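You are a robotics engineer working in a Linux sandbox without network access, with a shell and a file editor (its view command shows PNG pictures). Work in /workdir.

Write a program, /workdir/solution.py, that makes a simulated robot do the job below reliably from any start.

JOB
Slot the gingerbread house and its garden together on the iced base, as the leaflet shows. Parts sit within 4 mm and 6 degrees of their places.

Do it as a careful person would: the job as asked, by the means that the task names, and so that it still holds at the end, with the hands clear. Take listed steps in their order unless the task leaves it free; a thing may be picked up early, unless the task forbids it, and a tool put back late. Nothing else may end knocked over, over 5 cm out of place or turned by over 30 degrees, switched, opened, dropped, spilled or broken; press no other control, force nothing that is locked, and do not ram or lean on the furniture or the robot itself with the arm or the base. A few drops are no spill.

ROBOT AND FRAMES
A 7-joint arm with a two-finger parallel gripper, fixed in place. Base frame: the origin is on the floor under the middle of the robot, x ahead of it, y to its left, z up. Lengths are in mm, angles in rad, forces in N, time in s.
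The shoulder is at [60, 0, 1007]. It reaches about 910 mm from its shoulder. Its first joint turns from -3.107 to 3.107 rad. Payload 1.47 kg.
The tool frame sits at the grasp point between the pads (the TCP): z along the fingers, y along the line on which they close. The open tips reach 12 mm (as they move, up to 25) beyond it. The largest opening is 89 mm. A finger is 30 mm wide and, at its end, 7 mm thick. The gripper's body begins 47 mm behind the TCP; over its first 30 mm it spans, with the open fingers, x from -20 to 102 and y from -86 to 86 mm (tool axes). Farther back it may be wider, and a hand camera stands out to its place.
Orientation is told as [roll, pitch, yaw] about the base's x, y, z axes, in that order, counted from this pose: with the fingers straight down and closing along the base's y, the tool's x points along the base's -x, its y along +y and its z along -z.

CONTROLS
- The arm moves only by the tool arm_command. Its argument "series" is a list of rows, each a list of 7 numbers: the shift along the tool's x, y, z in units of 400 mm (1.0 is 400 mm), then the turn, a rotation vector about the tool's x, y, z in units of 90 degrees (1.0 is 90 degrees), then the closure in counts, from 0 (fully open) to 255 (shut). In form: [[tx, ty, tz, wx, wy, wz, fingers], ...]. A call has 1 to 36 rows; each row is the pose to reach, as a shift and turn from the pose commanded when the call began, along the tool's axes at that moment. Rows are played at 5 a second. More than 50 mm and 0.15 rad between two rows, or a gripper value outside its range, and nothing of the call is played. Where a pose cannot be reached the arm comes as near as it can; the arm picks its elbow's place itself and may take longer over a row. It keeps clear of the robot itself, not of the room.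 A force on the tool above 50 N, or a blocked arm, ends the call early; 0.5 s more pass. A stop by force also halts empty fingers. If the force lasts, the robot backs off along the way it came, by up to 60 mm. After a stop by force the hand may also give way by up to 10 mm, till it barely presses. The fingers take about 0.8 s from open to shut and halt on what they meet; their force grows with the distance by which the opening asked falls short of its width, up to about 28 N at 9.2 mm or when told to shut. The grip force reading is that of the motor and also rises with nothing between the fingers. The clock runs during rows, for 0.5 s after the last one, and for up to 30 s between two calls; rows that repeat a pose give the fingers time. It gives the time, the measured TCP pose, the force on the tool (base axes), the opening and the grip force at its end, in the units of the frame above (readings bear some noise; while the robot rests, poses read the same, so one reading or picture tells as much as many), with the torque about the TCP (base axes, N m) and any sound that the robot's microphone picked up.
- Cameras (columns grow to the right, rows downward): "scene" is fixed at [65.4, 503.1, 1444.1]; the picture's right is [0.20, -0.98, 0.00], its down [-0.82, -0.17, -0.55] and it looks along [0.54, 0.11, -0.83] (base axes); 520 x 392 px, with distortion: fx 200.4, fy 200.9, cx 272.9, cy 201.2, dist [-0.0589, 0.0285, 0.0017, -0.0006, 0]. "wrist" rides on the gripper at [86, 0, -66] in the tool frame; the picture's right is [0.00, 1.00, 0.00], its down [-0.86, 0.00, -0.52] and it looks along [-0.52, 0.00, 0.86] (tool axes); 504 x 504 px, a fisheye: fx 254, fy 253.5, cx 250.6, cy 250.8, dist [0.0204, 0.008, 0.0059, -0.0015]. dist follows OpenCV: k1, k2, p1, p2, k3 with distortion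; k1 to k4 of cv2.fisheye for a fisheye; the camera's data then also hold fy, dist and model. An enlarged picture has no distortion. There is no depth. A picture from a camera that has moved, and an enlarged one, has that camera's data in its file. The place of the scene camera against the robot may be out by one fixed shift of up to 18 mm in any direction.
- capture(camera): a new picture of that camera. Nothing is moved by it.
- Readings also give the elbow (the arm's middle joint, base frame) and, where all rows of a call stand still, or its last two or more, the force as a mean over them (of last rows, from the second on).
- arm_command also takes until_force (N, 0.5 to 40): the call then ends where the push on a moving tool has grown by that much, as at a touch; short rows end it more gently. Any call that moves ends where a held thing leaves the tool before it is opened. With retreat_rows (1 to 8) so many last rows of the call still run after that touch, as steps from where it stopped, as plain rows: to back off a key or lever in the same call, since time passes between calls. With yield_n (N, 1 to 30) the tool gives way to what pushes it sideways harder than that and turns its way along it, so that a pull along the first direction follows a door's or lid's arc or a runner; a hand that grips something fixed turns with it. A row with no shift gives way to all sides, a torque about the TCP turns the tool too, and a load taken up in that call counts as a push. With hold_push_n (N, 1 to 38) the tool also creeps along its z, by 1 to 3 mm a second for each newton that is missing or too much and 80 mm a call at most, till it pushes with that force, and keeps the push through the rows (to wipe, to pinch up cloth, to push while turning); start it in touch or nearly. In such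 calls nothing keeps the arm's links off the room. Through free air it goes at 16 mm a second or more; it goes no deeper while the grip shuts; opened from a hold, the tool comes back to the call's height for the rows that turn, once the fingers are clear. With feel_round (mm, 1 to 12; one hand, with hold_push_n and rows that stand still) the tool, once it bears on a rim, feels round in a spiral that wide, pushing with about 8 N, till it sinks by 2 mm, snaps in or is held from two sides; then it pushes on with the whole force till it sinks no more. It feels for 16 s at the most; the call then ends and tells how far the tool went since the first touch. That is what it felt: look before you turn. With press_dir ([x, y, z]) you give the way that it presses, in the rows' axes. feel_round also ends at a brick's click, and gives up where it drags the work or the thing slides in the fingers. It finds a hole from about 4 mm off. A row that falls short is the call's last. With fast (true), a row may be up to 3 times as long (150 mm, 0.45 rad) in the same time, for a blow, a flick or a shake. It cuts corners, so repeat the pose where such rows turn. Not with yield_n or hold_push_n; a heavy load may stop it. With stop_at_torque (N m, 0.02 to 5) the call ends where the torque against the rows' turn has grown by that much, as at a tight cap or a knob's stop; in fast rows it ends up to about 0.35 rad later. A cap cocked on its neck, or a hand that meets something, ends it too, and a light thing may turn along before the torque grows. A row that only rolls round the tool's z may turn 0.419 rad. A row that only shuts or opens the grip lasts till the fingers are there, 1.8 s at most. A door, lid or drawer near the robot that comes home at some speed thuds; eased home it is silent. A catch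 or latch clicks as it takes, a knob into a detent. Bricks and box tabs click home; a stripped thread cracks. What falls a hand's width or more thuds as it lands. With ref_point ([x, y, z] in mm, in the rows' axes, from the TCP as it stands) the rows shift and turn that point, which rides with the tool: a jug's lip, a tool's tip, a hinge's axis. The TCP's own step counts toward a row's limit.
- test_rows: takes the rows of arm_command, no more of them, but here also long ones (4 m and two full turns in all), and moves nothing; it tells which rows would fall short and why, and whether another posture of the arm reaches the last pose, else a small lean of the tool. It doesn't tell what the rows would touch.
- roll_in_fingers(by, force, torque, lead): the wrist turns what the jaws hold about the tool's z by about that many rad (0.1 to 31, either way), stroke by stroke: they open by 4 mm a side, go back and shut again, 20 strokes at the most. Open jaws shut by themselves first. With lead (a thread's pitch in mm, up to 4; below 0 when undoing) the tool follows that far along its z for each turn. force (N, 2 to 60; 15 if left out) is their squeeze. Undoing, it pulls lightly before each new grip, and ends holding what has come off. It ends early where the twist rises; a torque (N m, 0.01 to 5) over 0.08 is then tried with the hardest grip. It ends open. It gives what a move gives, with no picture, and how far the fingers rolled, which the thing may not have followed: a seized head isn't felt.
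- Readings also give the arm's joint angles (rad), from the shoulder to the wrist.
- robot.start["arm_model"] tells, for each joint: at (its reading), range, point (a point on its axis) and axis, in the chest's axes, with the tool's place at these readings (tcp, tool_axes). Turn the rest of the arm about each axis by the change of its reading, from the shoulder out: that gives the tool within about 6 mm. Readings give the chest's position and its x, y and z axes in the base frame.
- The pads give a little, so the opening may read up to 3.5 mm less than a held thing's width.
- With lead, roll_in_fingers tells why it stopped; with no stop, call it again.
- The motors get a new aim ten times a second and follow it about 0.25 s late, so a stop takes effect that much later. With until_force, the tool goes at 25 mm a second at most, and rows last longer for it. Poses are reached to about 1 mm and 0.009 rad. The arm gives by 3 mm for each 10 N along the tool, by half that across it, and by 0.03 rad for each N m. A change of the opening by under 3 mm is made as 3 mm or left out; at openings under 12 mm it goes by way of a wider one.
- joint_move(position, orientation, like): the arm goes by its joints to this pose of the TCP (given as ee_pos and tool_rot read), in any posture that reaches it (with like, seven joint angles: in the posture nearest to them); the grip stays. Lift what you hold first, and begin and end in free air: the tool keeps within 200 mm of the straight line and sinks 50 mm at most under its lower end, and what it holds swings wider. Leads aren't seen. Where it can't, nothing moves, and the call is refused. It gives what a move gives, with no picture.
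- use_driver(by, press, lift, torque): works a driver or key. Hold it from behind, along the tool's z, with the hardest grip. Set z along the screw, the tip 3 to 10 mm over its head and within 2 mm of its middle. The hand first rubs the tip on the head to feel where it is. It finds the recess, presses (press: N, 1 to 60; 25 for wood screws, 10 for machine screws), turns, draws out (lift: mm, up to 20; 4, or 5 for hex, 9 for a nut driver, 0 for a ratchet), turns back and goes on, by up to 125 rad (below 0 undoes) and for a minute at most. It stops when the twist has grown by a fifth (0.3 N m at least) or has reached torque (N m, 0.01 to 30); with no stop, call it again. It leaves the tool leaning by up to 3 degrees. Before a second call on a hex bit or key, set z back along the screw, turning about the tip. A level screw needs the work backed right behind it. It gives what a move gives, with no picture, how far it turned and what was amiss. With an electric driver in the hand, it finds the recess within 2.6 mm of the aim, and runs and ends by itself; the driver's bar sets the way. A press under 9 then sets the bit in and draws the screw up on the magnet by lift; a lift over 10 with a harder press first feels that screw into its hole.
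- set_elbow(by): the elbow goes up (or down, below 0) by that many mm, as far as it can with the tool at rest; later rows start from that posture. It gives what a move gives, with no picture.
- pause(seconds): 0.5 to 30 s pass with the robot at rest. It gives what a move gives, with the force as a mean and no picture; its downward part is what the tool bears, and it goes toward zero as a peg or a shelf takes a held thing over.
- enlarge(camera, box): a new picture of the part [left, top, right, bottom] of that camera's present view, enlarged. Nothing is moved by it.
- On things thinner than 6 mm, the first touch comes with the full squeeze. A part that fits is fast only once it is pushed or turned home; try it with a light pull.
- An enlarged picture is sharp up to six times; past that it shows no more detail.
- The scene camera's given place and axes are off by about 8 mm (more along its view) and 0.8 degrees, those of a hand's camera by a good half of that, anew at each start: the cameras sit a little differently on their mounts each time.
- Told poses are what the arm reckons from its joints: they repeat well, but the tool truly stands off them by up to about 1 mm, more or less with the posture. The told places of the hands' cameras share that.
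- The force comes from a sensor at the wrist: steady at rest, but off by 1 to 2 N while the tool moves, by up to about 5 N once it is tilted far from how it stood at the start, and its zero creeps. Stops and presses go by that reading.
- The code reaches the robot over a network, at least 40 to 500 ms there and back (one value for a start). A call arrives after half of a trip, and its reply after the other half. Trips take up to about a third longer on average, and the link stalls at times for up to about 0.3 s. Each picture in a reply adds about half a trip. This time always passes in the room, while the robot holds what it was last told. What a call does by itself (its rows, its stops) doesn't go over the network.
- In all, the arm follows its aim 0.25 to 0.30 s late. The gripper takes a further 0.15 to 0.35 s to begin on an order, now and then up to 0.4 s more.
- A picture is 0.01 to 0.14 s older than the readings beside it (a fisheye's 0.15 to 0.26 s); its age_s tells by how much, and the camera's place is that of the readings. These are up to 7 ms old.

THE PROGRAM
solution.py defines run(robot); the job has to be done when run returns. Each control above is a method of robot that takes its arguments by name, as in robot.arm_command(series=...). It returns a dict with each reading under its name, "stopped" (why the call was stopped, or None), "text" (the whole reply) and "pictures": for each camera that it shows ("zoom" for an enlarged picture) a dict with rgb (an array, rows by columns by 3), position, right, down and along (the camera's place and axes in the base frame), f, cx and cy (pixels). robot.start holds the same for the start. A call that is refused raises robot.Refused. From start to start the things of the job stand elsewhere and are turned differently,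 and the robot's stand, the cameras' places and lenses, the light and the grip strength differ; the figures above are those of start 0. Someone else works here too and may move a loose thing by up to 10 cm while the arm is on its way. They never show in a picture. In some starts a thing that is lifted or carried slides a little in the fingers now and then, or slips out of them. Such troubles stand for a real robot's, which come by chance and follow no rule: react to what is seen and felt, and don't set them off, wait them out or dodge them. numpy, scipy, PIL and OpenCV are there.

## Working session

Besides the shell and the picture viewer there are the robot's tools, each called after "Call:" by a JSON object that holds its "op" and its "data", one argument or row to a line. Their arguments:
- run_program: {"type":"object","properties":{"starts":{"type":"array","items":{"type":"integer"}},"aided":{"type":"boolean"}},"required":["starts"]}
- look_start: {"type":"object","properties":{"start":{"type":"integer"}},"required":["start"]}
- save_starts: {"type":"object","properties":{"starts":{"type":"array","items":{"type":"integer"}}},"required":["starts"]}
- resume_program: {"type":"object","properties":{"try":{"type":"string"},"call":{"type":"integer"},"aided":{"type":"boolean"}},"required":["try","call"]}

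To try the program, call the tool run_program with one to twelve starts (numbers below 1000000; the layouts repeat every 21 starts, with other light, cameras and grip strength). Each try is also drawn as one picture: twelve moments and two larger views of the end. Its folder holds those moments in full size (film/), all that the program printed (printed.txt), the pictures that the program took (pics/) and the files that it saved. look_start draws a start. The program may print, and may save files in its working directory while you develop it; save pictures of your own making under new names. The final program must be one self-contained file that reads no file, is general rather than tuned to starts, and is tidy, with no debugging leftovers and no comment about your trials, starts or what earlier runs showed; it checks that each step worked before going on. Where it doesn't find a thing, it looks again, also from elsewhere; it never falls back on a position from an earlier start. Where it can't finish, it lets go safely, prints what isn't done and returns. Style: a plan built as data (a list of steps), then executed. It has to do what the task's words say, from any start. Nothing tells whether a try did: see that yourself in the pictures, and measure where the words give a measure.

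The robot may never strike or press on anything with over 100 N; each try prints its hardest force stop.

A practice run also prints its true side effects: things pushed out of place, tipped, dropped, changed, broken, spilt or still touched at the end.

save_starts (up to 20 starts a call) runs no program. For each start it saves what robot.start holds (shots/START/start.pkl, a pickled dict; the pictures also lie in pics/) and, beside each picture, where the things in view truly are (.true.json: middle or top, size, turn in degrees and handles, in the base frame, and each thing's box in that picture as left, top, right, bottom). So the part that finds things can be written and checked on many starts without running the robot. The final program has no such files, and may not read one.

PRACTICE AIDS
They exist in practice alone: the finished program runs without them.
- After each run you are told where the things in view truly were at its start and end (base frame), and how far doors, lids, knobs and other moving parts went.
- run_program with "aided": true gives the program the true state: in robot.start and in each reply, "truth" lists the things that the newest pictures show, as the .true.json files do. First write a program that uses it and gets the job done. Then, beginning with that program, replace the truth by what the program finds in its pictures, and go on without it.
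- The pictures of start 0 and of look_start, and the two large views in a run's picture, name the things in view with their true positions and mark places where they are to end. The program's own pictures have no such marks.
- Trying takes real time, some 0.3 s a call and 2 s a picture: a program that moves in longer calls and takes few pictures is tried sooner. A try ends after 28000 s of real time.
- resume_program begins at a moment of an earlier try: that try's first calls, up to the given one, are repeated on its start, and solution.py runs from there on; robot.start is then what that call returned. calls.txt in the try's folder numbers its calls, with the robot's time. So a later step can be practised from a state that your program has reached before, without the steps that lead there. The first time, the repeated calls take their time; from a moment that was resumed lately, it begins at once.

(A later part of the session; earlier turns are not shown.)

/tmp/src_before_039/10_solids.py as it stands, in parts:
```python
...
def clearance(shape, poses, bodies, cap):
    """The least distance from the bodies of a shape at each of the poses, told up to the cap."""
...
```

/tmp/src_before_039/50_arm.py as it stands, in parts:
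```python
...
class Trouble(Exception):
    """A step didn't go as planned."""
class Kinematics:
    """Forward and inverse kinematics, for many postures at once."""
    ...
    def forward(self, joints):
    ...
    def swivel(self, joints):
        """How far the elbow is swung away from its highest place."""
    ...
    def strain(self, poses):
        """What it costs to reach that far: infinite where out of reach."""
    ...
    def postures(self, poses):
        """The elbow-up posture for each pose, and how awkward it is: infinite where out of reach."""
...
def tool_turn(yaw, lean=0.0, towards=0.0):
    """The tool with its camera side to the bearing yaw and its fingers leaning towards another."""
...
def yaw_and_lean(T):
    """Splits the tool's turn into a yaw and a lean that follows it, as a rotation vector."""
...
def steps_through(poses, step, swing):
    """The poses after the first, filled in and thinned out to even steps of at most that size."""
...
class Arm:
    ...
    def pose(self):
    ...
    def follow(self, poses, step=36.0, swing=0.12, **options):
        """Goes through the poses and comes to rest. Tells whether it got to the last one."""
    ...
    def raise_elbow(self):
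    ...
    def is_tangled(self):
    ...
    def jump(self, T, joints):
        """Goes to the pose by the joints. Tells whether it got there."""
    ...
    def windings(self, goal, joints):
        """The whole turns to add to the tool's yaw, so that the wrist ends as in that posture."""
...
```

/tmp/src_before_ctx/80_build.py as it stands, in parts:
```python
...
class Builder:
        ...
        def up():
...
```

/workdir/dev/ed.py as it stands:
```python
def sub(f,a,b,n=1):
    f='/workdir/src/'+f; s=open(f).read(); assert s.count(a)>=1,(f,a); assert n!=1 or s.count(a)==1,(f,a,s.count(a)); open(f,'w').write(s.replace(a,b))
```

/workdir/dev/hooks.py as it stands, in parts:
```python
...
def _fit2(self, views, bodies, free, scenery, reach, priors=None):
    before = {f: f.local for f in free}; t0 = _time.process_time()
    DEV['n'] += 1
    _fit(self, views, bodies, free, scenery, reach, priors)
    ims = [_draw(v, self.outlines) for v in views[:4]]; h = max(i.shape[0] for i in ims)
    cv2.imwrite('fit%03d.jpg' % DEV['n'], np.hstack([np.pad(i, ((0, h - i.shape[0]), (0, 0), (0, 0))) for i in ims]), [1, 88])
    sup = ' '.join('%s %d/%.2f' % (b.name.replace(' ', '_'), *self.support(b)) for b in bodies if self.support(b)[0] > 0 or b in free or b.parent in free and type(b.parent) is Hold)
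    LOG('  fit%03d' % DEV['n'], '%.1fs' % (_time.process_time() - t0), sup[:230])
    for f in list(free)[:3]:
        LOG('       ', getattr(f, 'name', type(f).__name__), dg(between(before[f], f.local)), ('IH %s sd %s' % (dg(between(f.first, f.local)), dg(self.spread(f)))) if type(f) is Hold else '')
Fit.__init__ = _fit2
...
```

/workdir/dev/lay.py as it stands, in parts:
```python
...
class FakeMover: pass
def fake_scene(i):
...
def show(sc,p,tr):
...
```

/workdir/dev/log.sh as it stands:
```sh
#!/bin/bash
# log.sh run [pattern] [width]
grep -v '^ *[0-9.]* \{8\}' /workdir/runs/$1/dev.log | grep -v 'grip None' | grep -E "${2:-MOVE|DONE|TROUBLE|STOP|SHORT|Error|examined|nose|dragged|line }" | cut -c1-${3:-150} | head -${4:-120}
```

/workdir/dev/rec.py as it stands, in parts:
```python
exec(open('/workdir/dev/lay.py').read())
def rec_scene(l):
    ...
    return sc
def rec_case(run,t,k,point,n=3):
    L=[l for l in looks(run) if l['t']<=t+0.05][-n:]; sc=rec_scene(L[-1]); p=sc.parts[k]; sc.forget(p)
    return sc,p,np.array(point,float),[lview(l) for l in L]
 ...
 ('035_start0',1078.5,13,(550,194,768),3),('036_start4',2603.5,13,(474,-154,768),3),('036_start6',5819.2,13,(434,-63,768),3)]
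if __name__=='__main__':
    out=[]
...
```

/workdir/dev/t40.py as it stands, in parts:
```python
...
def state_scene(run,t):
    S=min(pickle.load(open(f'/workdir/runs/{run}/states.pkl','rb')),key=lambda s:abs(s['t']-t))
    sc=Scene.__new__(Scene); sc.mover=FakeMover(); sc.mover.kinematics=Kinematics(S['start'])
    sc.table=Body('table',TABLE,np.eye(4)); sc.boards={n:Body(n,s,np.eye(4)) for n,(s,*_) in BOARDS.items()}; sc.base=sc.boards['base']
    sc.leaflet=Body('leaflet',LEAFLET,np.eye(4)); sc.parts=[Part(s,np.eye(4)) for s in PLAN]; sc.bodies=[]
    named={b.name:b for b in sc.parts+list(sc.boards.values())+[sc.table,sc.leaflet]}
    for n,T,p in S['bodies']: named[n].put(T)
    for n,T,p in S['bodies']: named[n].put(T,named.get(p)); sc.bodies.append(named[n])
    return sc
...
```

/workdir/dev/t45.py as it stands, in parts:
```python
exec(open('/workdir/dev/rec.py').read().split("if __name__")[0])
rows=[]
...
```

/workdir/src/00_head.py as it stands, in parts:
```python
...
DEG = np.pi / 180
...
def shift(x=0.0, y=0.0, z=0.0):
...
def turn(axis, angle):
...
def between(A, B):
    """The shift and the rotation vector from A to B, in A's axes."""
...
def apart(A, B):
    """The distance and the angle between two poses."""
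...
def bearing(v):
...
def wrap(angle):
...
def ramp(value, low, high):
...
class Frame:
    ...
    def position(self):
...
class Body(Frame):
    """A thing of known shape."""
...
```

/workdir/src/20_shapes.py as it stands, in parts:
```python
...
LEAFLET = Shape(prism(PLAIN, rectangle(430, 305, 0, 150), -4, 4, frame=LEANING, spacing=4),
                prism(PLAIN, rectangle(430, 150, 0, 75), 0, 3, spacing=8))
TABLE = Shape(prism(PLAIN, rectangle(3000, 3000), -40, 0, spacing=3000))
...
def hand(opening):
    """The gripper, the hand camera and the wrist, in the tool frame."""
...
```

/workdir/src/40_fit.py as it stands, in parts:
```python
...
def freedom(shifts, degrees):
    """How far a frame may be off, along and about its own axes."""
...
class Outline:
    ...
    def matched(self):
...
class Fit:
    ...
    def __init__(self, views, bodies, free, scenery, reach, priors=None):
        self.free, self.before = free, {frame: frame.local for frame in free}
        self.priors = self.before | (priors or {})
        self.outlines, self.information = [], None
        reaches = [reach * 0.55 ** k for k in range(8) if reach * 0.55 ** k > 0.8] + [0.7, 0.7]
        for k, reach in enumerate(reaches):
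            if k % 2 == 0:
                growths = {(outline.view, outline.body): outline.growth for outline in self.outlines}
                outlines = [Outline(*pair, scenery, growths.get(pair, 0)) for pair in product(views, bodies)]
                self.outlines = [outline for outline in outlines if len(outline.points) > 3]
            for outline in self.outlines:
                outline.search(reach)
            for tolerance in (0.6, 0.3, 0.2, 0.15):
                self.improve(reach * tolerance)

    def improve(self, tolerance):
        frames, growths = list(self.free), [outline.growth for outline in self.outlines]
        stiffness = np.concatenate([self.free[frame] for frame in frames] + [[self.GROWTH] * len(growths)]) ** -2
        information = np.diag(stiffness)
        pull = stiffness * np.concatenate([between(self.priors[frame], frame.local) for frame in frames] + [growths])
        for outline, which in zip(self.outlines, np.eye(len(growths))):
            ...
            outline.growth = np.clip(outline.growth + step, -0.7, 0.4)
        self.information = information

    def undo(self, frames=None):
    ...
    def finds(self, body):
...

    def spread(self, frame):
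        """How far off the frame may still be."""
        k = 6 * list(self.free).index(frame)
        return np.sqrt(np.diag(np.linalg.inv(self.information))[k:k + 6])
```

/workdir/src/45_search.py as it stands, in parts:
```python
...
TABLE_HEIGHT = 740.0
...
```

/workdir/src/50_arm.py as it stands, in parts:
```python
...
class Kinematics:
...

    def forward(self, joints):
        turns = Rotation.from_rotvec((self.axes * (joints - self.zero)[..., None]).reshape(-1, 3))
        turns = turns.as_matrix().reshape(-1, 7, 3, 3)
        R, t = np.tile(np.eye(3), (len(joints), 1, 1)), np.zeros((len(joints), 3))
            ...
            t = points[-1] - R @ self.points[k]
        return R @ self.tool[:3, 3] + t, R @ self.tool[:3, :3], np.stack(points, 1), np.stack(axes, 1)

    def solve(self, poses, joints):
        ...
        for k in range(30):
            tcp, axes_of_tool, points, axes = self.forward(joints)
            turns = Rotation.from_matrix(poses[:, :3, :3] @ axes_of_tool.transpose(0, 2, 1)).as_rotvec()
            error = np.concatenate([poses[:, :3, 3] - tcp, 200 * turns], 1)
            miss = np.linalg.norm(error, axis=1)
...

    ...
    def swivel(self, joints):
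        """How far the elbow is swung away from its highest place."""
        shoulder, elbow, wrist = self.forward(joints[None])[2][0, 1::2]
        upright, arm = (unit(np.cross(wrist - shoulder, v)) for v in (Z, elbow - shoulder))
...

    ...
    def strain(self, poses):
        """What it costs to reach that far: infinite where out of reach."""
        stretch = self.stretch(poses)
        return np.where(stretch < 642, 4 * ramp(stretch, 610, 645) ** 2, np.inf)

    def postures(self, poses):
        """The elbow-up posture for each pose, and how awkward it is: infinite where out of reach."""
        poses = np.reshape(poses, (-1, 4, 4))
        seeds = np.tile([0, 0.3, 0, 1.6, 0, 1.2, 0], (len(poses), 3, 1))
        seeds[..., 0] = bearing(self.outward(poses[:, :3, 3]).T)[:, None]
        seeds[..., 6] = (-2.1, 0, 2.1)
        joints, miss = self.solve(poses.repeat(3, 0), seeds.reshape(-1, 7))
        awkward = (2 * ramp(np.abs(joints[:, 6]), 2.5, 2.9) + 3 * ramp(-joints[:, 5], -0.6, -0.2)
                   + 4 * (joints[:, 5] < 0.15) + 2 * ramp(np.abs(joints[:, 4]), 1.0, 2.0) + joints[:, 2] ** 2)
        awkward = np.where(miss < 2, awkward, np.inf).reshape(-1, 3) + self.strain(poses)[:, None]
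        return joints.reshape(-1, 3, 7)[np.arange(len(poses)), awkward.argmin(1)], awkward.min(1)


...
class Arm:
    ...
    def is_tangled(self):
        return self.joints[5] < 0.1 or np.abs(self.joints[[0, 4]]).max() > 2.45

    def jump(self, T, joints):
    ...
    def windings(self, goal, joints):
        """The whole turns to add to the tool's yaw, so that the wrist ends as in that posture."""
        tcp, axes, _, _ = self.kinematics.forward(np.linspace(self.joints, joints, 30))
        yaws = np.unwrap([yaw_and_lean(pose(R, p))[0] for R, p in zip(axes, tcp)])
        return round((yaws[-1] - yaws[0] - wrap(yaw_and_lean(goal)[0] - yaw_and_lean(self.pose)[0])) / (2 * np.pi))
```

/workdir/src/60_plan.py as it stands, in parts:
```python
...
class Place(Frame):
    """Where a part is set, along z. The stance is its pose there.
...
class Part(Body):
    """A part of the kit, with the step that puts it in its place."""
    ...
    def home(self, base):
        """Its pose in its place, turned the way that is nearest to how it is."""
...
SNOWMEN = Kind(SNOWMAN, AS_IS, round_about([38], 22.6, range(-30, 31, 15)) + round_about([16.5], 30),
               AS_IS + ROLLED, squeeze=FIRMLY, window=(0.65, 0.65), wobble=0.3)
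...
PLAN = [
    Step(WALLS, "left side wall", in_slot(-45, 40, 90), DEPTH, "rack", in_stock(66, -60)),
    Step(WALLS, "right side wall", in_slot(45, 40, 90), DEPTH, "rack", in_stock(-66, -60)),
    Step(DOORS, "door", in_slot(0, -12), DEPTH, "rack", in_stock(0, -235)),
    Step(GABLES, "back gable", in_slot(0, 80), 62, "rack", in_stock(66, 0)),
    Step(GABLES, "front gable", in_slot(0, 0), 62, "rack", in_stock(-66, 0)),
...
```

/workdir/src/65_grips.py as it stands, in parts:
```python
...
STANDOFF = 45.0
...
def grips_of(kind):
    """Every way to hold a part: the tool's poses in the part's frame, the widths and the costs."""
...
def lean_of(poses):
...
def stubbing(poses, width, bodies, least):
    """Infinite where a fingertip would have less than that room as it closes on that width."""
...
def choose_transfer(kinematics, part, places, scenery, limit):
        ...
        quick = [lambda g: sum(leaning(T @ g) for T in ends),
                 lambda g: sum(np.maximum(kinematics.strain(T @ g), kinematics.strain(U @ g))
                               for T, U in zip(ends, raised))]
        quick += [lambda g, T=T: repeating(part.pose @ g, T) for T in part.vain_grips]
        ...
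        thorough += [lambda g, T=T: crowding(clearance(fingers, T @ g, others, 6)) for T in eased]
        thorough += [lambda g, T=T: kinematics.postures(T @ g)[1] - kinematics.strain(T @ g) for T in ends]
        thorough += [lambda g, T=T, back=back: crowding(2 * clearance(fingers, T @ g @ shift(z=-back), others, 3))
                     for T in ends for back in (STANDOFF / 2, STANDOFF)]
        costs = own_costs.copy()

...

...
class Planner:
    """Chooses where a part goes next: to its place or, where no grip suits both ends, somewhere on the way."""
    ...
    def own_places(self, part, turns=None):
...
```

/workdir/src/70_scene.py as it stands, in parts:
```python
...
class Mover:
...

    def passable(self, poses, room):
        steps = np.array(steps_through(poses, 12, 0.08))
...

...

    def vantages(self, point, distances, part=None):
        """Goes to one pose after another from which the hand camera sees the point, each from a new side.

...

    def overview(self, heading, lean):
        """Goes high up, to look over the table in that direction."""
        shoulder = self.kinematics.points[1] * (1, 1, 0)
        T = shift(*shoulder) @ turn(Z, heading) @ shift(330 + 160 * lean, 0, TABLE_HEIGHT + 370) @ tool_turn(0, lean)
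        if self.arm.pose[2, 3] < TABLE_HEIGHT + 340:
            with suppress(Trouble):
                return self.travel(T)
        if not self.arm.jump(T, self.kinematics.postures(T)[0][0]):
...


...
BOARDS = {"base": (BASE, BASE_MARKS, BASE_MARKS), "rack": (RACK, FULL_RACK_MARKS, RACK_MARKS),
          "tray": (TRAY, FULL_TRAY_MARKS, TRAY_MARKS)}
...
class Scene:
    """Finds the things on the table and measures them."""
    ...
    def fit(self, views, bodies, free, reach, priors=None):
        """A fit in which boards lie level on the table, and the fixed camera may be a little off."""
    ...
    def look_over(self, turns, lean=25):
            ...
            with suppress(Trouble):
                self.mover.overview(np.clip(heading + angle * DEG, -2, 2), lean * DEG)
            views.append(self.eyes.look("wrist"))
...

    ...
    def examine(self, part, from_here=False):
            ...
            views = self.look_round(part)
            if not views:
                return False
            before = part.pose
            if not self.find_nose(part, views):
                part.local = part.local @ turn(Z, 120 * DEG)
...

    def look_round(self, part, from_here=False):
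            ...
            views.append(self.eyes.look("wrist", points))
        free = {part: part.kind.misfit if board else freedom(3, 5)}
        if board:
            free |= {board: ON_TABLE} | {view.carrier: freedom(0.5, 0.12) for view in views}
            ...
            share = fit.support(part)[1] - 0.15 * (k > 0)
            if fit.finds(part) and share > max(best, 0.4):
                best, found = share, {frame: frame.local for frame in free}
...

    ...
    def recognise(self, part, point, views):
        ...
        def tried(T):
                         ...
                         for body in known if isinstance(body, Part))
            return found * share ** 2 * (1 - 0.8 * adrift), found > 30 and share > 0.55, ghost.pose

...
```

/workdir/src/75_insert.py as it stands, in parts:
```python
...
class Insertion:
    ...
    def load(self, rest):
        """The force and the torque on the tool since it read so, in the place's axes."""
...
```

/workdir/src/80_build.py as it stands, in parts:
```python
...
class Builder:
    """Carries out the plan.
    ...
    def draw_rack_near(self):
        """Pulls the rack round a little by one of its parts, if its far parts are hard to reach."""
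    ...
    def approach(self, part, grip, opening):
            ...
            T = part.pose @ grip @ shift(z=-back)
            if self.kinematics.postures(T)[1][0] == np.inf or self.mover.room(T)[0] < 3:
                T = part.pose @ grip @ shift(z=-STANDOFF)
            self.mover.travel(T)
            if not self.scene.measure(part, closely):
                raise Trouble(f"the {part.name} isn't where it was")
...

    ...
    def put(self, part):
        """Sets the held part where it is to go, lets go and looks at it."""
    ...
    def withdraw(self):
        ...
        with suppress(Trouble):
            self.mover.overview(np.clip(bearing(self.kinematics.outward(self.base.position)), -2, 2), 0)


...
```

```bash
cd /workdir && python3 - <<'E'
import sys; sys.path.insert(0,'/workdir/dev')
from ed import sub
sub('50_arm.py','''        """What it costs to reach that far: infinite where out of reach."""
        stretch = self.stretch(poses)
        return np.where(stretch < 642, 4 * ramp(stretch, 610, 645) ** 2, np.inf)
''','''        """What it costs to reach that far, or that near: infinite where out of reach."""
        stretch = self.stretch(poses)
        cost = 4 * ramp(stretch, 610, 645) ** 2 + 10 * ramp(-stretch, -340, -210) ** 2
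        return np.where((stretch > 210) & (stretch < 642), cost, np.inf)
''')
sub('50_arm.py','''        """The elbow-up posture for each pose, and how awkward it is: infinite where out of reach."""''',
'''        """The elbow-up posture for each pose, and how awkward it is: infinite where out of reach.

        A wrist that is all but straight may flip over, so such poses count as out of reach.
        """''')
sub('50_arm.py','''        awkward = (2 * ramp(np.abs(joints[:, 6]), 2.5, 2.9) + 3 * ramp(-joints[:, 5], -0.6, -0.2)
                   + 4 * (joints[:, 5] < 0.15) + 2 * ramp(np.abs(joints[:, 4]), 1.0, 2.0) + joints[:, 2] ** 2)
        awkward = np.where(miss < 2, awkward, np.inf).reshape(-1, 3) + self.strain(poses)[:, None]
''','''        awkward = (2 * ramp(np.abs(joints[:, 6]), 2.5, 2.9) + 8 * ramp(-joints[:, 5], -0.65, -0.2) ** 2
                   + 4 * ramp(np.abs(joints[:, 4]), 1.0, 2.0) + joints[:, 2] ** 2)
        sound = (miss < 2) & (joints[:, 5] > 0.2) & (np.abs(joints[:, 4]) < 2)
        awkward = np.where(sound, awkward, np.inf).reshape(-1, 3) + self.strain(poses)[:, None]
''')
sub('50_arm.py','''        """The tool's""" ''' if False else '''    def forward(self, joints):
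''','''    def forward(self, joints):
        """The tool's pose in each posture, and a point on each joint's axis with its direction."""
''')
sub('50_arm.py','''        return R @ self.tool[:3, 3] + t, R @ self.tool[:3, :3], np.stack(points, 1), np.stack(axes, 1)
''','''        moves = np.tile(np.eye(4), (len(joints), 1, 1))
        moves[:, :3, :3], moves[:, :3, 3] = R, t
        return moves @ self.tool, np.stack(points, 1), np.stack(axes, 1)
''')
sub('50_arm.py','''            tcp, axes_of_tool, points, axes = self.forward(joints)
            turns = Rotation.from_matrix(poses[:, :3, :3] @ axes_of_tool.transpose(0, 2, 1)).as_rotvec()
''','''            tools, points, axes = self.forward(joints)
            tcp = tools[:, :3, 3]
            turns = Rotation.from_matrix(poses[:, :3, :3] @ tools[:, :3, :3].transpose(0, 2, 1)).as_rotvec()
''')
sub('50_arm.py','self.forward(joints[None])[2][0, 1::2]','self.forward(joints[None])[1][0, 1::2]')
sub('50_arm.py','''        tcp, axes, _, _ = self.kinematics.forward(np.linspace(self.joints, joints, 30))
        yaws = np.unwrap([yaw_and_lean(pose(R, p))[0] for R, p in zip(axes, tcp)])
''','''        yaws = np.unwrap([yaw_and_lean(T)[0] for T in self.kinematics.forward(np.linspace(self.joints, joints, 30))[0]])
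''')
sub('50_arm.py','''        return self.joints[5] < 0.1 or np.abs(self.joints[[0, 4]]).max() > 2.45
''','''        joints = self.joints
        return joints[5] < 0.1 or np.abs(joints[[0, 4]]).max() > 2.45 or self.kinematics.swivel(joints) > 1.1
''')
s=open('/workdir/src/70_scene.py').read()
a=s.index('    def passable(self'); b=s.index('    def vantages(self')
s=s[:a]+'''    def reaches(self, poses):
        return self.kinematics.postures(poses)[1].max() < np.inf

    def passable(self, poses, room):
        steps = np.array(steps_through(poses, 12, 0.08))
        return self.kinematics.stretch(steps).max() < 642 and self.room(steps, room + 0.1).min() >= room

    def ways_out(self, T):
        """Poses in free air to which a straight move leads from the pose, with their distances, the nearest first."""
        room, outward = min(6, self.room(T)[0]) - 1, self.kinematics.outward(T[:3, 3])
        moves = np.array(list(product((0, 35, 70, 110, 160, 230), (0, 60, 140, -70))))
        distances = np.abs(moves) @ (1, 1.5)
        ways = np.array([shift(*(lift * Z - pull * outward)) @ T for lift, pull in moves])
        free = (self.kinematics.postures(ways)[1] < np.inf) & (self.room(ways, also=self.UNSEEN) >= self.ROOM)
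        return [(distances[k], ways[k]) for k in np.argsort(distances) if free[k] and (
            distances[k] == 0 or self.kinematics.stretch(T) > 640 or self.passable([T, ways[k]], room))]

    def route(self, goal):
        """Poses that lead to the goal; none if no way is free."""
        arm = self.arm
        windings, (distance, angle) = arm.windings(goal, self.kinematics.postures(goal)[0][0]), apart(arm.pose, goal)
        if distance < 130 and angle < 0.5 and not windings:
            if self.passable([arm.pose, goal], min(6, *self.room([arm.pose, goal])) - 1.5):
                return [goal]
        pairs = product(self.ways_out(arm.pose), self.ways_out(goal))
        for (_, out), (_, back) in sorted(pairs, key=lambda pair: pair[0][0] + pair[1][0]):
            sweep = arm.sweep(out, back, windings)
            if self.reaches(sweep[::2]) and self.passable(sweep, self.ROOM - 1):
                return sweep + [goal]
        return []

    def travel(self, goal):
        arm = self.arm
        if not self.reaches(goal):
            raise Trouble("a pose is out of reach")
        for attempt in range(3):
            if self.kinematics.swivel(arm.joints) > 0.35:
                arm.raise_elbow()
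            if attempt == 2 or (arm.is_tangled() and (attempt or apart(arm.pose, goal)[0] > 130)):
                self.untangle()
            route = self.route(goal)
            if route and arm.follow(route):
                return
            if arm.stopped if route else not self.ways_out(goal):
                break
        raise Trouble("the arm didn't get through")

    def lookout(self, heading, lean):
        """The pose, high up, from which the hand camera looks over the table in that direction."""
        foot = shift(*self.kinematics.points[1, :2]) @ turn(Z, np.clip(heading, -2, 2))
        return foot @ shift(330 + 160 * lean, 0, TABLE_HEIGHT + 370) @ tool_turn(0, lean)

    def untangle(self):
        """Goes by the joints, in short stages and along the clearest curve, into the usual posture high up."""
        arm, kinematics = self.arm, self.kinematics
        arm.follow([way for _, way in self.ways_out(arm.pose)[:1]])
        goal = kinematics.postures(self.lookout(bearing(kinematics.outward(arm.pose[:3, 3])), 0))[0][0]
        bulges = np.random.default_rng(0).normal(size=(120, 1, 7)) * np.linspace(0, 0.7, 120)[:, None, None]
        shares = np.linspace(0, 1, 17)[1:, None] ** 1.5
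        curves = arm.joints + shares * (goal - arm.joints) + np.sin(np.pi * shares ** 0.7) * bulges
        curves = np.clip(curves, kinematics.low - 0.1, kinematics.high + 0.1)
        tools, points, _ = kinematics.forward(curves.reshape(-1, 7))
        inward = np.linalg.norm(np.stack([tools[:, :2, 3], points[:, 6, :2]]) - kinematics.points[1, :2], axis=2).min(0)
        danger = (ramp(-self.room(tools, 50), -50, 0) ** 2 + ramp(-inward, -260, -120) ** 2
                  + ramp(-points[:, 3, 2], -TABLE_HEIGHT - 220, -TABLE_HEIGHT - 80) ** 2)
        best = np.argmin(danger.reshape(len(curves), -1).sum(1) + 0.1 * np.linalg.norm(bulges[:, 0], axis=1))
        for k, (T, joints) in enumerate(zip(tools.reshape(len(curves), -1, 4, 4)[best], curves[best]), 1):
            if k == len(shares) or np.abs(joints - arm.joints).max() > 0.3:
                if not arm.jump(T, joints) and arm.stopped:
                    break

'''+s[b:]
a=s.index('    def overview(self'); b=s.index('# -----',a)
s=s[:a]+'''    def overview(self, heading, lean):
        T = self.lookout(heading, lean)
        if self.arm.pose[2, 3] < TABLE_HEIGHT + 340 or not self.arm.jump(T, self.kinematics.postures(T)[0][0]):
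            self.travel(T)


'''+s[b:]
open('/workdir/src/70_scene.py','w').write(s)
sub('70_scene.py','self.mover.overview(np.clip(heading + angle * DEG, -2, 2), lean * DEG)','self.mover.overview(heading + angle * DEG, lean * DEG)')
sub('80_build.py','self.mover.overview(np.clip(bearing(self.kinematics.outward(self.base.position)), -2, 2), 0)','self.mover.overview(bearing(self.kinematics.outward(self.base.position)), 0)')
sub('80_build.py','''            if self.kinematics.postures(T)[1][0] == np.inf or self.mover.room(T)[0] < 3:
                T = part.pose @ grip @ shift(z=-STANDOFF)
            self.mover.travel(T)
''','''            if self.kinematics.postures(T)[1][0] > 8 or self.mover.room(T)[0] < 3:
                T = part.pose @ grip @ shift(z=-STANDOFF)
            try:
                self.mover.travel(T)
            except Trouble:
                part.vain_grips.append(part.pose @ grip)
                raise
''')
sub('65_grips.py','''                 lambda g: sum(np.maximum(kinematics.strain(T @ g), kinematics.strain(U @ g))
                               for T, U in zip(ends, raised))]''','''                 lambda g: sum(kinematics.strain(np.array([T @ g, U @ g, T @ g @ shift(z=-STANDOFF)])).max(0)
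                               for T, U in zip(ends, raised))]''')
sub('65_grips.py','''        thorough += [lambda g, T=T: kinematics.postures(T @ g)[1] - kinematics.strain(T @ g) for T in ends]
''','''        thorough += [lambda g, T=T: kinematics.postures(T @ g)[1] - kinematics.strain(T @ g) for T in ends]
        thorough += [lambda g, T=T: np.where(kinematics.postures(T @ g @ shift(z=-STANDOFF))[1] < np.inf, 0, np.inf)
                     for T in ends]
''')
# look_round guards
sub('70_scene.py','''        free = {part: part.kind.misfit if board else freedom(3, 5)}
''','''        if not views:
            return []
        free = {part: part.kind.misfit if board else freedom(3, 5)}
''')
sub('70_scene.py','''            if fit.finds(part) and share > max(best, 0.4):''','''            if fit.finds(part) and share > max(best, 0.4) and not (board and fit.doubts(part)):''')
sub('40_fit.py','''    def spread(self, frame):
        """How far off the frame may still be."""
        k = 6 * list(self.free).index(frame)
        return np.sqrt(np.diag(np.linalg.inv(self.information))[k:k + 6])
''','''    def doubts(self, body):
        """Tells whether a view that should show much of the body doesn't."""
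        return any(outline.matched().mean() < 0.3 * body.shape.clarity
                   for outline in self.outlines if outline.body is body and len(outline.points) >= 40)
''')
sub('40_fit.py','        self.outlines, self.information = [], None\n','        self.outlines = []\n')
sub('40_fit.py','        self.information = information\n','')
sub('70_scene.py','''            return found * share ** 2 * (1 - 0.8 * adrift), found''','''            found *= np.linalg.norm(ghost.position[:2] - self.mover.kinematics.points[1, :2]) < 950
            return found * share ** 2 * (1 - 0.8 * adrift), found''')
E
grep -n "spread\|\.forward(" src/*.py dev/hooks.py | cut -c1-160
sed -i "s/('IH %s sd %s' % (dg(between(f.first, f.local)), dg(self.spread(f))))/('IH %s' % dg(between(f.first, f.local)))/" dev/hooks.py; ./build.sh dev/hooks.py; cat dev/t45.py | head -30 | cut -c1-200
```

```text
src/45_search.py:101:    """Points spread over the skin of a shape, with their normals and colours. From afar a cane is reddish all over."""
src/50_arm.py:44:            tools, points, axes = self.forward(joints)
src/50_arm.py:63:        shoulder, elbow, wrist = self.forward(joints[None])[1][0, 1::2]
src/50_arm.py:226:        yaws = np.unwrap([yaw_and_lean(T)[0] for T in self.kinematics.forward(np.linspace(self.joints, joints, 30))[0]])
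src/70_scene.py:133:        tools, points, _ = kinematics.forward(curves.reshape(-1, 7))
src/70_scene.py:453:        With no views to start from, the part was seen before, and the search spreads from there.
dev/hooks.py:28:        LOG('       ', getattr(f, 'name', type(f).__name__), dg(between(before[f], f.local)), ('IH %s sd %s' % (dg(between(f.first, f.local)), d
exec(open('/workdir/dev/rec.py').read().split("if __name__")[0])
rows=[]
for i in (2,4,1):
    sc,p,point,views=rec_case(*CASES[i]); known=[b for b in sc.bodies if b is not sc.table]; r=[]
    for v in views[-3:]:
        s=Sheet(v,p.shape,point,known); steps=np.arange(-s.HALF,s.HALF+1)*s.CELL
        pts=carry(s.frame,np.stack(np.meshgrid(steps,steps,s.distance,indexing='ij'),-1)[:,:,0]); px=v.sample(v.project(pts))
        c=slice(60,160); r+=[cv2.resize(np.uint8(np.clip(px[c,c,::-1]*220,0,255)),(240,240),interpolation=0),cv2.resize(np.uint8((s.evidence[RED][c,c,None].repeat(3,2)+1)*127),(240,240),interpolation=
    rows.append(np.hstack(r))
cv2.imwrite('v/a.png',np.vstack(rows))
```

```bash
cd /workdir && ls shots | tr '\n' ' '; cat > dev/t56.py <<'E'
exec(open('/workdir/dev/lay.py').read())
for i in map(int,sys.argv[1:]):
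    sc=fake_scene(i); pl=Planner(sc); K=sc.mover.kinematics; out=[]
    for p in sc.parts:
        if p.kind is not SNOWMEN:
            tr=pl.best(p,pl.own_places(p))
            if tr is None: out.append('%s NONE'%p.name)
            else:
                q=K.postures(np.array([p.pose@tr.grip,tr.place.goal()@tr.grip]))[0]
                if tr.cost>7 and (q[:,3].max()>2.5 or q[:,5].min()<.5) or tr.cost>13: out.append('%s c%.0f w%.0f lean %.0f/%.0f q4 %.1f/%.1f q6 %.1f/%.1f'%(p.name,tr.cost,tr.width,lean_of(p.pose@tr.grip)/DEG,lean_of(tr.place.goal()@tr.grip)/DEG,*q[:,3],*q[:,5]))
        p.put(sc.base.pose@p.step.place,sc.base)
    print(i,'base r %.0f yaw-out %.0f'%(np.hypot(*(sc.base.position[:2]-[60,0])),wrap(bearing(sc.base.pose[:,1])-bearing(K.outward(sc.base.position)))/DEG),' | '.join(out),flush=True)
E
(python3 dev/t56.py 0 1 2 3 4 5 > /tmp/a.txt 2>&1 &  python3 dev/t56.py 6 7 8 9 10 > /tmp/b.txt 2>&1; wait); cat /tmp/a.txt /tmp/b.txt
```

```text
0 1 10 2 3 4 5 6 7 8 9 0 base r 551 yaw-out -7 
1 base r 612 yaw-out 1 right side wall c10 w6 lean 20/20 q4 0.7/1.9 q6 1.1/0.3 | back gable NONE | front gable NONE
2 base r 556 yaw-out 176 
3 base r 519 yaw-out -6 front gable NONE
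4 base r 469 yaw-out -9 
5 base r 464 yaw-out -14 
6 base r 430 yaw-out -106 right roof panel c19 w18 lean 40/10 q4 1.4/2.5 q6 1.5/0.8
7 base r 554 yaw-out 4 right side wall c12 w6 lean 20/20 q4 0.7/2.1 q6 1.2/0.3 | back gable NONE | front gable NONE
8 base r 510 yaw-out 14 
9 base r 512 yaw-out -107 left roof panel c18 w18 lean 30/20 q4 1.6/1.4 q6 0.9/1.4 | right roof panel c17 w18 lean 20/44 q4 1.7/2.6 q6 0.5/0.6
10 base r 507 yaw-out 5 back gable NONE | front gable NONE
```

```bash
cd /workdir && python3 - <<'E'
import sys; sys.path.insert(0,'/workdir/dev')
from ed import sub
sub('50_arm.py','8 * ramp(-joints[:, 5], -0.65, -0.2) ** 2','7 * ramp(-joints[:, 5], -0.6, -0.15) ** 2')
sub('50_arm.py','(joints[:, 5] > 0.2) &','(joints[:, 5] > 0.15) &')
s=open('/workdir/dev/t56.py').read()
s=s.replace("out=[]\n","""out=[]
    b=Builder.__new__(Builder); b.scene=sc; b.kinematics=K; sc.parts[5].put(shift(2000,0,0))
    def drag(board,goal): out.append('drag %s'%(between(board.pose,goal)[[0,1,5]]*(1,1,57)).round()); board.local=goal
    b.drag=drag; b.draw_rack_near()
""",1).replace("tr.cost>7 and (q[:,3].max()>2.5 or q[:,5].min()<.5) or tr.cost>13","tr.cost>8")
open('/workdir/dev/t56.py','w').write(s)
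E
(python3 dev/t56.py 0 1 2 3 4 5 > /tmp/a.txt 2>&1 &  python3 dev/t56.py 6 7 8 9 10 > /tmp/b.txt 2>&1; wait); cat /tmp/a.txt /tmp/b.txt
```

```text
0 base r 551 yaw-out -7 left roof panel c8 w18 lean 0/40 q4 1.5/1.3 q6 0.9/1.4 | right roof panel c8 w18 lean 0/40 q4 1.0/1.6 q6 1.1/1.2
1 base r 612 yaw-out 1 drag [ 41. -46. -21.] | left roof panel c8 w18 lean 0/40 q4 1.4/1.1 q6 0.9/1.4 | right roof panel c9 w18 lean 10/41 q4 1.2/1.3 q6 0.9/1.2
2 base r 556 yaw-out 176 drag [ 47. -36. -14.] | left roof panel c8 w18 lean 0/40 q4 1.6/1.8 q6 0.9/1.2 | right roof panel c8 w18 lean 0/40 q4 1.3/1.7 q6 1.0/1.3
3 base r 519 yaw-out -6 drag [ 47. -36. -14.] | left roof panel c8 w18 lean 0/40 q4 1.3/1.5 q6 1.0/1.4 | right roof panel c9 w18 lean 10/41 q4 1.0/1.9 q6 0.9/1.0
4 base r 469 yaw-out -9 drag [ 14. -39.  -7.] | left roof panel c8 w18 lean 0/40 q4 1.9/1.7 q6 0.7/1.3 | right roof panel c8 w18 lean 0/40 q4 1.6/1.9 q6 0.9/1.1
5 base r 464 yaw-out -14 left roof panel c8 w18 lean 0/40 q4 2.2/1.6 q6 0.6/1.4 | right roof panel c8 w18 lean 0/40 q4 2.0/2.0 q6 0.7/1.1
6 base r 430 yaw-out -106 left roof panel c8 w18 lean 0/40 q4 2.2/1.3 q6 0.6/1.8 | right roof panel c19 w18 lean 40/10 q4 1.4/2.5 q6 1.5/0.8
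7 base r 554 yaw-out 4 drag [ 41. -46. -21.] | left roof panel c8 w18 lean 0/40 q4 1.2/1.5 q6 1.0/1.3 | right roof panel c9 w18 lean 10/41 q4 1.1/1.6 q6 0.9/1.2
8 base r 510 yaw-out 14 left roof panel c9 w18 lean 10/41 q4 1.2/2.0 q6 0.9/0.9 | right roof panel c13 w18 lean 30/48 q4 0.9/2.0 q6 0.8/1.0
9 base r 512 yaw-out -107 left roof panel c18 w18 lean 30/20 q4 1.6/1.4 q6 0.9/1.4 | right roof panel c16 w18 lean 20/44 q4 1.7/2.6 q6 0.5/0.6
10 base r 507 yaw-out 5 drag [ 41. -46. -21.] | left roof panel c8 w18 lean 0/40 q4 1.6/1.7 q6 0.9/1.2 | right roof panel c8 w18 lean 0/40 q4 1.1/1.6 q6 1.1/1.3
```

```bash
cd /workdir && dev/log.sh 039_start52 "MOVE|DONE|TROUBLE|RECOG|closed|STOP [^s]|STOP.*left|SLID|FAILED|misfit|examined False" 200 3000 | sed -E 's/ +/ /g; s/np\.//g; s/array//g; s/float64//; s/\] [a-z ]*allow.*/]/; s/joints.*//' | awk '$1>420' | cut -c1-150 | awk '{k=$0; sub(/^ *[0-9.]+ /,"",k); if (k!=p) print; p=k}' | head -90
```

```text
 430.7 examined False [-420.2 104.8 -3.7 -0.4 0.1 10.7] 
 452.2 RECOGNISE (True_, True_) [223. 697. 769.] [195.8 654.9 762.9] [0. 1. 0.01] TRUE [0.4 0. 1.9] yaw 0.6 tilt 90
 476.2 misfits rack []
 476.2 SLIDE plan (([ 17., 0., -17., 0., 0., 0.]), 'lean 0')
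 514.7 examined False [-409. 120.4 10.1 89.5 9.4 8.9] TRUE [-12.8 -0.1 12.6] yaw 0.6 tilt 90
 514.7 TROUBLE the front gable didn't slide along
 532.0 RECOGNISE (True_, True_) [217. 658. 769.] [200.4 656. 763.9] [-0. -1. 0.01] TRUE [0.6 0.9 1.6] yaw 0.7 tilt 90
 556.4 misfits rack []
 565.8 TROUBLE a pose is out of reach
 581.2 RECOGNISE (True_, True_) [200. 655. 769.] [200.7 655.7 763.7] [-0. -1. 0.] TRUE [1. 0.7 1.5] yaw 0.7 tilt 90
 605.4 misfits rack ['right dark tree half']
 642.2 closed 13.3 F 13.2 
 652.8 STOP stopped in row 5: the held thing left the tool; the commanded pose is [0.2, 0.2, 0.3] w 7.9
 652.8 TROUBLE the arm didn't get through
 677.7 RECOGNISE (True_, False_) [369. 399. 769.] [390.4 381. 773.6] [-0.09 0.96 0.26] TRUE [ 0.8 18.9 1. ] yaw 0.5 tilt 57
 698.2 RECOGNISE (True_, True_) [390. 381. 774.] [388. 385.7 792.6] [0. 0.83 0.55] TRUE [-0.6 -0.7 -0.1] yaw 0.6 tilt 57
 725.5 misfits base ['left side wall']
 729.7 misfits rack ['left fence']
 783.6 closed 13.3 F 13.0 
 824.1 closed 5.8 F 26.9 
 872.1 DONE front gable [ 0.05 0.12 -0.23 0.36 -0.03 0.16] rounds 10
 872.1 MOVE snowman
 893.8 closed 22.7 F 22.0 
 967.8 closed 22.0 F 22.4 
 972.2 TROUBLE the snowman slipped out
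 992.4 DONE snowman [ 0.01 0.47 1.44 0.14 0.32 -2.11] rounds 2
 992.4 MOVE left roof panel
1010.6 closed 17.3 F 6.8 
1090.9 closed 17.3 F 6.9 
1222.0 DONE left roof panel [ 0.46 0.6 -0.47 0.17 -0.08 -0.19] rounds 2
1222.0 MOVE right roof panel
1237.8 closed 17.3 F 7.0 
1281.5 DONE right roof panel [-0.32 -0.61 0.28 -0.01 -0.2 0.14] rounds 1
1281.5 MOVE chimney
1300.3 closed 29.9 F 9.5 
1325.9 DONE chimney [ 0.42 0.18 -0.16 -0.18 -0.07 0.09] rounds 1
1325.9 MOVE left dark tree half
1346.8 closed 5.0 F 27.8 
1376.4 DONE left dark tree half [ 0.37 -0.9 -0.15 -0.32 -0.23 -1.03] rounds 1
1376.4 MOVE right dark tree half
1393.0 closed 5.0 F 27.4 
1475.2 DONE right dark tree half [-0.17 -0.68 -0.14 -0.19 0.19 -0.63] rounds 1
1475.2 MOVE left light tree half
1492.4 closed 5.8 F 27.0 
1531.0 DONE left light tree half [ 0.02 -0.27 -0.32 -0.71 0.2 1.36] rounds 1
1531.0 MOVE right light tree half
1546.4 closed 5.8 F 27.0 
1585.3 DONE right light tree half [-0.22 -1.57 -0.16 -0.62 0.24 1.88] rounds 1
1585.3 MOVE left candy cane
1606.3 closed 7.9 F 28.1 
1613.1 STOP INJECTED drop, left the tool [0.1, -1.0, -1.3] w 0.0
1613.1 TROUBLE the arm didn't get through
1629.8 examined False [-249.8 8.6 -3.2 2.8 -0.3 -177.8] TRUE [ -3.5 12.2 -17.9] yaw -82.9 tilt 90
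1651.5 RECOGNISE (True_, True_) [557. 121. 769.] [566. 132.4 765.2] [ 0.04 -1. -0.01] TRUE [0.2 1.2 0.2] yaw -0.7 tilt 90
1682.8 misfits base ['left side wall', 'right side wall', 'door', 'back gable', 'front gable', 'left dark tree half']
1702.5 misfits tray []
1730.8 closed 7.2 F 27.6 
1752.2 STOP stopped in row 3: the held thing left the tool; the commanded pose is [0.6, -0.8, -0.7] w 0.0
1752.2 TROUBLE the left candy cane slipped out
1771.1 examined False [ -0. -0. 0. 0. 0. 150.] 
1800.6 RECOGNISE (True_, True_) [435. 253. 769.] [423.4 301.1 766.1] [ 0.02 -1. -0. ] TRUE [ 0. 1.1 -0.4] yaw 0.1 tilt 90
1831.7 misfits base ['left side wall', 'right side wall', 'door', 'back gable', 'front gable', 'left dark tree half', 'right dark tree half']
1872.8 MOVE door
1904.4 closed 29.5 F 27.3 
1930.5 SLIDE plan None
1930.5 TROUBLE no grip suits the door
1943.4 RECOGNISE (True_, True_) [642. 221. 769.] [642.4 222. 763.8] [-0.03 -1. 0.02] TRUE [0.4 0.8 0.2] yaw 0.6 tilt 90
1969.5 misfits base ['left side wall', 'right side wall', 'back gable', 'front gable', 'left dark tree half', 'right dark tree half']
1987.8 misfits tray []
2005.9 closed 29.5 F 27.0 
```

```bash
cd /workdir && dev/log.sh 039_start52 "." 200 9000 | sed -E 's/ +/ /g; s/np\.//g; s/array//g; s/float64//; s/\] [a-z ]*allow.*/]/' | grep -v "route\|fit[0-9]" | awk '($1>872&&$1<993)||($1>1702&&$1<1772)||($1>1831&&$1<1931)' | cut -c1-150 | head -90
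```

```text
 872.1 examined True [ 0.1 0.1 -0.2 0.4 -0. 0.2] TRUE [-0.2 -1.6 -0.7] yaw 0.2 tilt 0
 872.1 DONE front gable [ 0.05 0.12 -0.23 0.36 -0.03 0.16] rounds 10
 872.1 MOVE snowman
 872.1 grip (([ 0., 0., 51.]), ([-0.5, 0.9, 0. ]), 'lean 0 0 cost 4.8', 'w', (22.6), 'to', ([-112., 70., -9.])) 5.3s
 884.4 measured True 
 886.4 measured True 
 889.7 guarded True None [-0.4, -0.8, -0.7]
 892.3 guarded True None [-0.1, -0.5, -0.5]
 893.8 closed 22.7 F 22.0 joints [-0.16 0.3 0.06 2.21 -0.02 0.63 -1.79]
 893.8 way_up [ 0. 0. 30.]
 903.1 held [-1.2 2.96 26.12 0.02 0.07 -0.08] IH [-1. 0.4 -0. 0. 0.1 -0. ] w 22.3 
 906.9 guarded True [-0.56 0.46 14.12 0.02 0.07 -0.08] [-0.3, -0.4, -0.5]
 906.9 held [-0.38 0.5 13.97 0.02 0.15 -0.09] IH [-1. 0.4 -0. -0.1 0.1 -0. ] w 22.3 
 917.6 STOP stopped in row 7: the force on the tool changed by as much as was aske [-0.1, -0.9, 0.0] w 22.3
 917.6 guarded False [-0.18 0.52 1.56 -0.08 -0.24 -0.03] [-0.1, -0.9, 0.0]
 917.6 PROBE [0. 0.] at [-0.18 0.52 1.56 -0.08 -0.24 -0.03] F [ 0.5 -0.21 0.5 ] end -1.6
 935.2 nose True [419.51 456.31 754.25] [-0.01 -0.01 1. ] -40.6
 935.2 examined True [-0.5 0.6 1.5 0.6 0.1 4.7] 
 952.9 nose True [418.93 455.97 754.2 ] [ 0. -0.01 1. ] -40.7
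 952.9 examined True [-0.7 0.4 1.4 0.2 0.5 4.5] 
 952.9 grip (([ 0., 0., 51.]), ([0., 1., 0.]), 'lean 1 0 cost 4.8', 'w', (22.6), 'to', ([-112., 70., -9.])) 0.2s
 959.3 measured True 
 962.1 measured True 
 966.3 guarded True None [0.1, -0.4, -0.2]
 967.8 closed 22.0 F 22.4 joints [ 0.65 0.57 0.28 1.76 -0.21 0.83 0.17]
 972.2 TROUBLE the snowman slipped out
 992.4 nose True [419.65 455.58 754.23] [ 0. -0.01 1. ] -47.3
 992.4 examined True [ 0. 0.5 1.4 0.1 0.3 -2.1] 
 992.4 DONE snowman [ 0.01 0.47 1.44 0.14 0.32 -2.11] rounds 2
 992.4 MOVE left roof panel
 992.4 grip (([ 0., -5., 33.]), ([0., 1., 0.]), 'lean 0 40 cost 8.1', 'w', (18.0), 'to', ([-36., 40., 70.])) 2.5s
1702.5 misfits tray []
1702.5 grip (([ 0., -25., 43.]), ([0. , 0.6, 0.8]), 'lean 42 50 cost 17.0', 'w', (8.0), 'to', ([-34., -58., -9.])) 0.2s
1702.5 grip (([ 5., 0., 81.]), ([-1., 0., 0.]), 'lean 6 0 cost 8.9', 'w', (8.0), 'to', ([-34., -58., -9.])) 4.2s
1702.5 grip (([ 0., -25., 43.]), ([0. , 0.6, 0.8]), 'lean 42 50 cost 19.1', 'w', (8.0), 'to', ([-34., -58., -9.])) 0.2s
1702.5 grip (([ 0., -25., 43.]), ([0. , 0.6, 0.8]), 'lean 42 50 cost 19.1', 'w', (8.0), 'to', ([-34., -58., -9.])) 0.2s
1702.5 grip (([19., 0., 71.]), ([-0.9, 0. , 0.3]), 'lean 25 20 cost 5.5', 'w', (8.0), 'to', ([-34., -58., -9.])) 1.1s
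1721.5 measured True TRUE [-0.9 3.1 -1.2] yaw -1.6 tilt 90
1723.4 measured True TRUE [-1.1 3.1 -0.5] yaw -1.7 tilt 90
1726.8 guarded True None [0.3, -0.5, -1.5]
1729.3 guarded True None [0.8, -0.9, 0.6]
1730.8 closed 7.2 F 27.6 joints [ 0.28 1.02 -0.36 1.08 0.61 1.77 0.53]
1730.8 way_up [ 0. 0. 30.]
1739.7 held [ -1.32 -0.71 29.93 -0.25 -0.15 150.53] IH [ 0.1 0.4 -0. -0.1 0.1 0.5] w 7.2 TRUE [-1.4 2.3 0.4] yaw 0.5 tilt 2
1744.6 guarded True [ 0.39 -0.15 13.95 0.4 -0.24 150.02] [0.4, -1.1, -0.7]
1744.6 held [ 1.31 1.77 13.87 -0.39 -2.4 150.53] IH [ 0.8 0.4 -0. -0.3 -1.6 1. ] w 7.2 TRUE [-1.1 2.7 0.6] yaw -0.4 tilt 2
1747.2 settle [ 0.05 -0.06 13.64 -0.06 0.25 150.16]
1752.2 STOP stopped in row 3: the held thing left the tool; the commanded pose is [0.6, -0.8, -0.7] w 0.0
1752.2 PROBE [0. 0.] at [ 0. -0.19 7.05 -0.23 0.1 0.28] F [-0.12 -0.07 -0. ] end 0.1
1752.2 TROUBLE the left candy cane slipped out
1771.1 examined False [ -0. -0. 0. 0. 0. 150.] 
1831.7 misfits base ['left side wall', 'right side wall', 'door', 'back gable', 'front gable', 'left dark tree half', 'right dark tree half']
1831.7 inspected left side wall True
1831.7 inspected right side wall True
1846.4 examined True [-0.2 -0.8 0.8 -6.8 -0. -0.2] TRUE [-0.8 -0.5 -1. ] yaw 0.5 tilt 7
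1859.3 examined True [-0.2 -1. 0.7 -6.9 0.1 -0.1] TRUE [-1.4 -0.1 -0.8] yaw 0.4 tilt 7
1859.3 inspected door False
1859.3 inspected back gable True
1859.3 inspected front gable True
1859.3 inspected left dark tree half True
1872.8 examined True [-0. -0.4 -0.1 -0.1 -0.2 -0.1] TRUE [ 1.2 0.8 -0.6] yaw 0.4 tilt 0
1872.8 inspected right dark tree half True
1872.8 MOVE door
1872.8 grip (([ 0., -24., 44.]), ([ 0. , -0.8, -0.6]), 'lean 28 55 cost 26.7', 'w', (30.0), 'to', ([211., 61., -1.])) 0.1s
1872.8 grip (([ 0., -25., 40.]), ([ 0. , -0.7, -0.7]), 'lean 45 45 cost 22.7', 'w', (30.0), 'to', ([ 78., -94., -9.])) 0.5s
1894.7 measured True TRUE [-0.6 -0.7 -0.9] yaw 0.3 tilt 7
1898.1 measured True TRUE [-0.6 -1.3 -1. ] yaw 0.6 tilt 7
1902.4 guarded True None [0.5, -1.3, -1.0]
1904.4 closed 29.5 F 27.3 joints [ 0.78 0.21 0.04 2.51 0.85 -0.04 2.33]
1914.0 jump True [ 0.68 -0.23 0.01 1.79 0. 1.59 0. ]
1914.0 UNTANGLED [ 0.68 -0.23 0.01 1.79 0. 1.59 0. ]
1922.9 guarded True [-207.19 -97.86 12.35 -89.69 -5.04 4.84] [0.6, -0.9, -0.9]
1930.5 examined True [-207.6 -98.6 12. -97. -3.1 8.8] TRUE [ 0.6 -1.2 -0.8] yaw 0.4 tilt 90
1930.5 SLIDE plan None
1930.5 TROUBLE no grip suits the door
```

```bash
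cd /workdir && dev/log.sh 039_start52 "examined|fit[0-9]" 200 9000 | sed -E 's/ +/ /g' | awk '($1>1652&&$1<1680)||($1>1720&&$1<1724)' | cut -c1-150; cat > dev/t57.py <<'E'
exec(open('/workdir/dev/rec.py').read().split("def rec_case")[0])
def state_scene(run,t):
    S=[s for s in pickle.load(open(f'/workdir/runs/{run}/states.pkl','rb')) if s['t']<=t+.05][-1]
    sc=Scene.__new__(Scene); sc.mover=FakeMover(); sc.mover.kinematics=Kinematics(S['start'])
    sc.table=Body('table',TABLE,np.eye(4)); sc.leaflet=Body('leaflet',LEAFLET,np.eye(4)); sc.boards={k:Body(k,s[0],np.eye(4)) for k,s in BOARDS.items()}; sc.base=sc.boards['base']
    sc.parts=[Part(s,np.eye(4)) for s in PLAN]; named={b.name:b for b in sc.parts+list(sc.boards.values())+[sc.table,sc.leaflet]}; sc.bodies=[]
    for n,T,p in S['bodies']: named[n].put(T)
    for n,T,p in S['bodies']: named[n].put(T,named.get(p)); sc.bodies.append(named[n])
    return sc
if __name__=='__main__':
    sc=state_scene('039_start52',1872.8); pl=Planner(sc); p=sc.parts[2]; K=sc.mover.kinematics
    print(show(sc,p,pl.best(p,pl.own_places(p))))
    print(show(sc,p,pl.best(p,[Place(p.pose,sc.base,9)])))
    grips,widths,c=grips_of(p.kind); others=[b for b in sc.bodies if b is not p]
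    g=grips[(widths==30)&(lean_of(p.pose@grips)<66*DEG)]; H=hand(40)[1]
    for T in (p.pose,p.home(sc.base)):
        a=stubbing(T@g,30,others,1.5)==0; b=clearance(H,T@g,others,6)>1.5; q,w=K.postures(T@g)
        print(len(g),a.sum(),b.sum(),(a&b).sum(),(w<99).sum(),(a&b&(w<99)).sum())
        for k in np.flatnonzero(a&b)[:12]: print('   ',g[k][:3,3].round(),g[k][:3,0].round(1),'%.0f'%(lean_of(T@g[k])/DEG),q[k],w[k])
E
python3 dev/t57.py
```

```text
1678.8 fit271 0.3s left_candy_cane 437/1.16
1678.8 examined True [-221.2 -7.9 14.4 -60.7 -80.1 70.9] TRUE [0.4 3.2 0.7] yaw -0.5 tilt 90
1721.5 fit275 0.2s left_candy_cane 146/0.72
1723.4 fit276 0.2s left_candy_cane 144/0.71
NONE r=499
NONE r=499
612 14 2 2 126 0
    [  0. -24.  44.] [0.  0.8 0.6] 28 [ 0.75  0.24  0.14  2.42  1.44 -0.07 -1.37] inf
    [  0. -24.  44.] [ 0.  -0.8 -0.6] 28 [ 0.46  0.22  0.09  2.57 -0.58 -0.16 -2.77] inf
612 6 7 5 162 0
    [  0. -21.  49.] [0.  0.9 0.4] 25 [ 0.79  0.2   0.03  2.52  0.78 -0.03 -0.75] inf
    [  0. -23.  47.] [0.  0.9 0.5] 30 [ 0.73  0.26  0.14  2.33  1.97 -0.08 -1.91] inf
    [  0. -23.  47.] [ 0.  -0.9 -0.5] 30 [ 0.57  0.22  0.    2.62 -0.45 -0.24 -2.88] inf
    [  0. -21.  49.] [ 0.  -0.9 -0.4] 25 [ 0.28  0.21  0.31  2.56 -0.44 -0.05 -2.9 ] inf
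    [  0. -21.  47.] [ 0.  -0.9 -0.4] 25 [ 0.3   0.22  0.29  2.56 -0.44 -0.06 -2.9 ] inf
```

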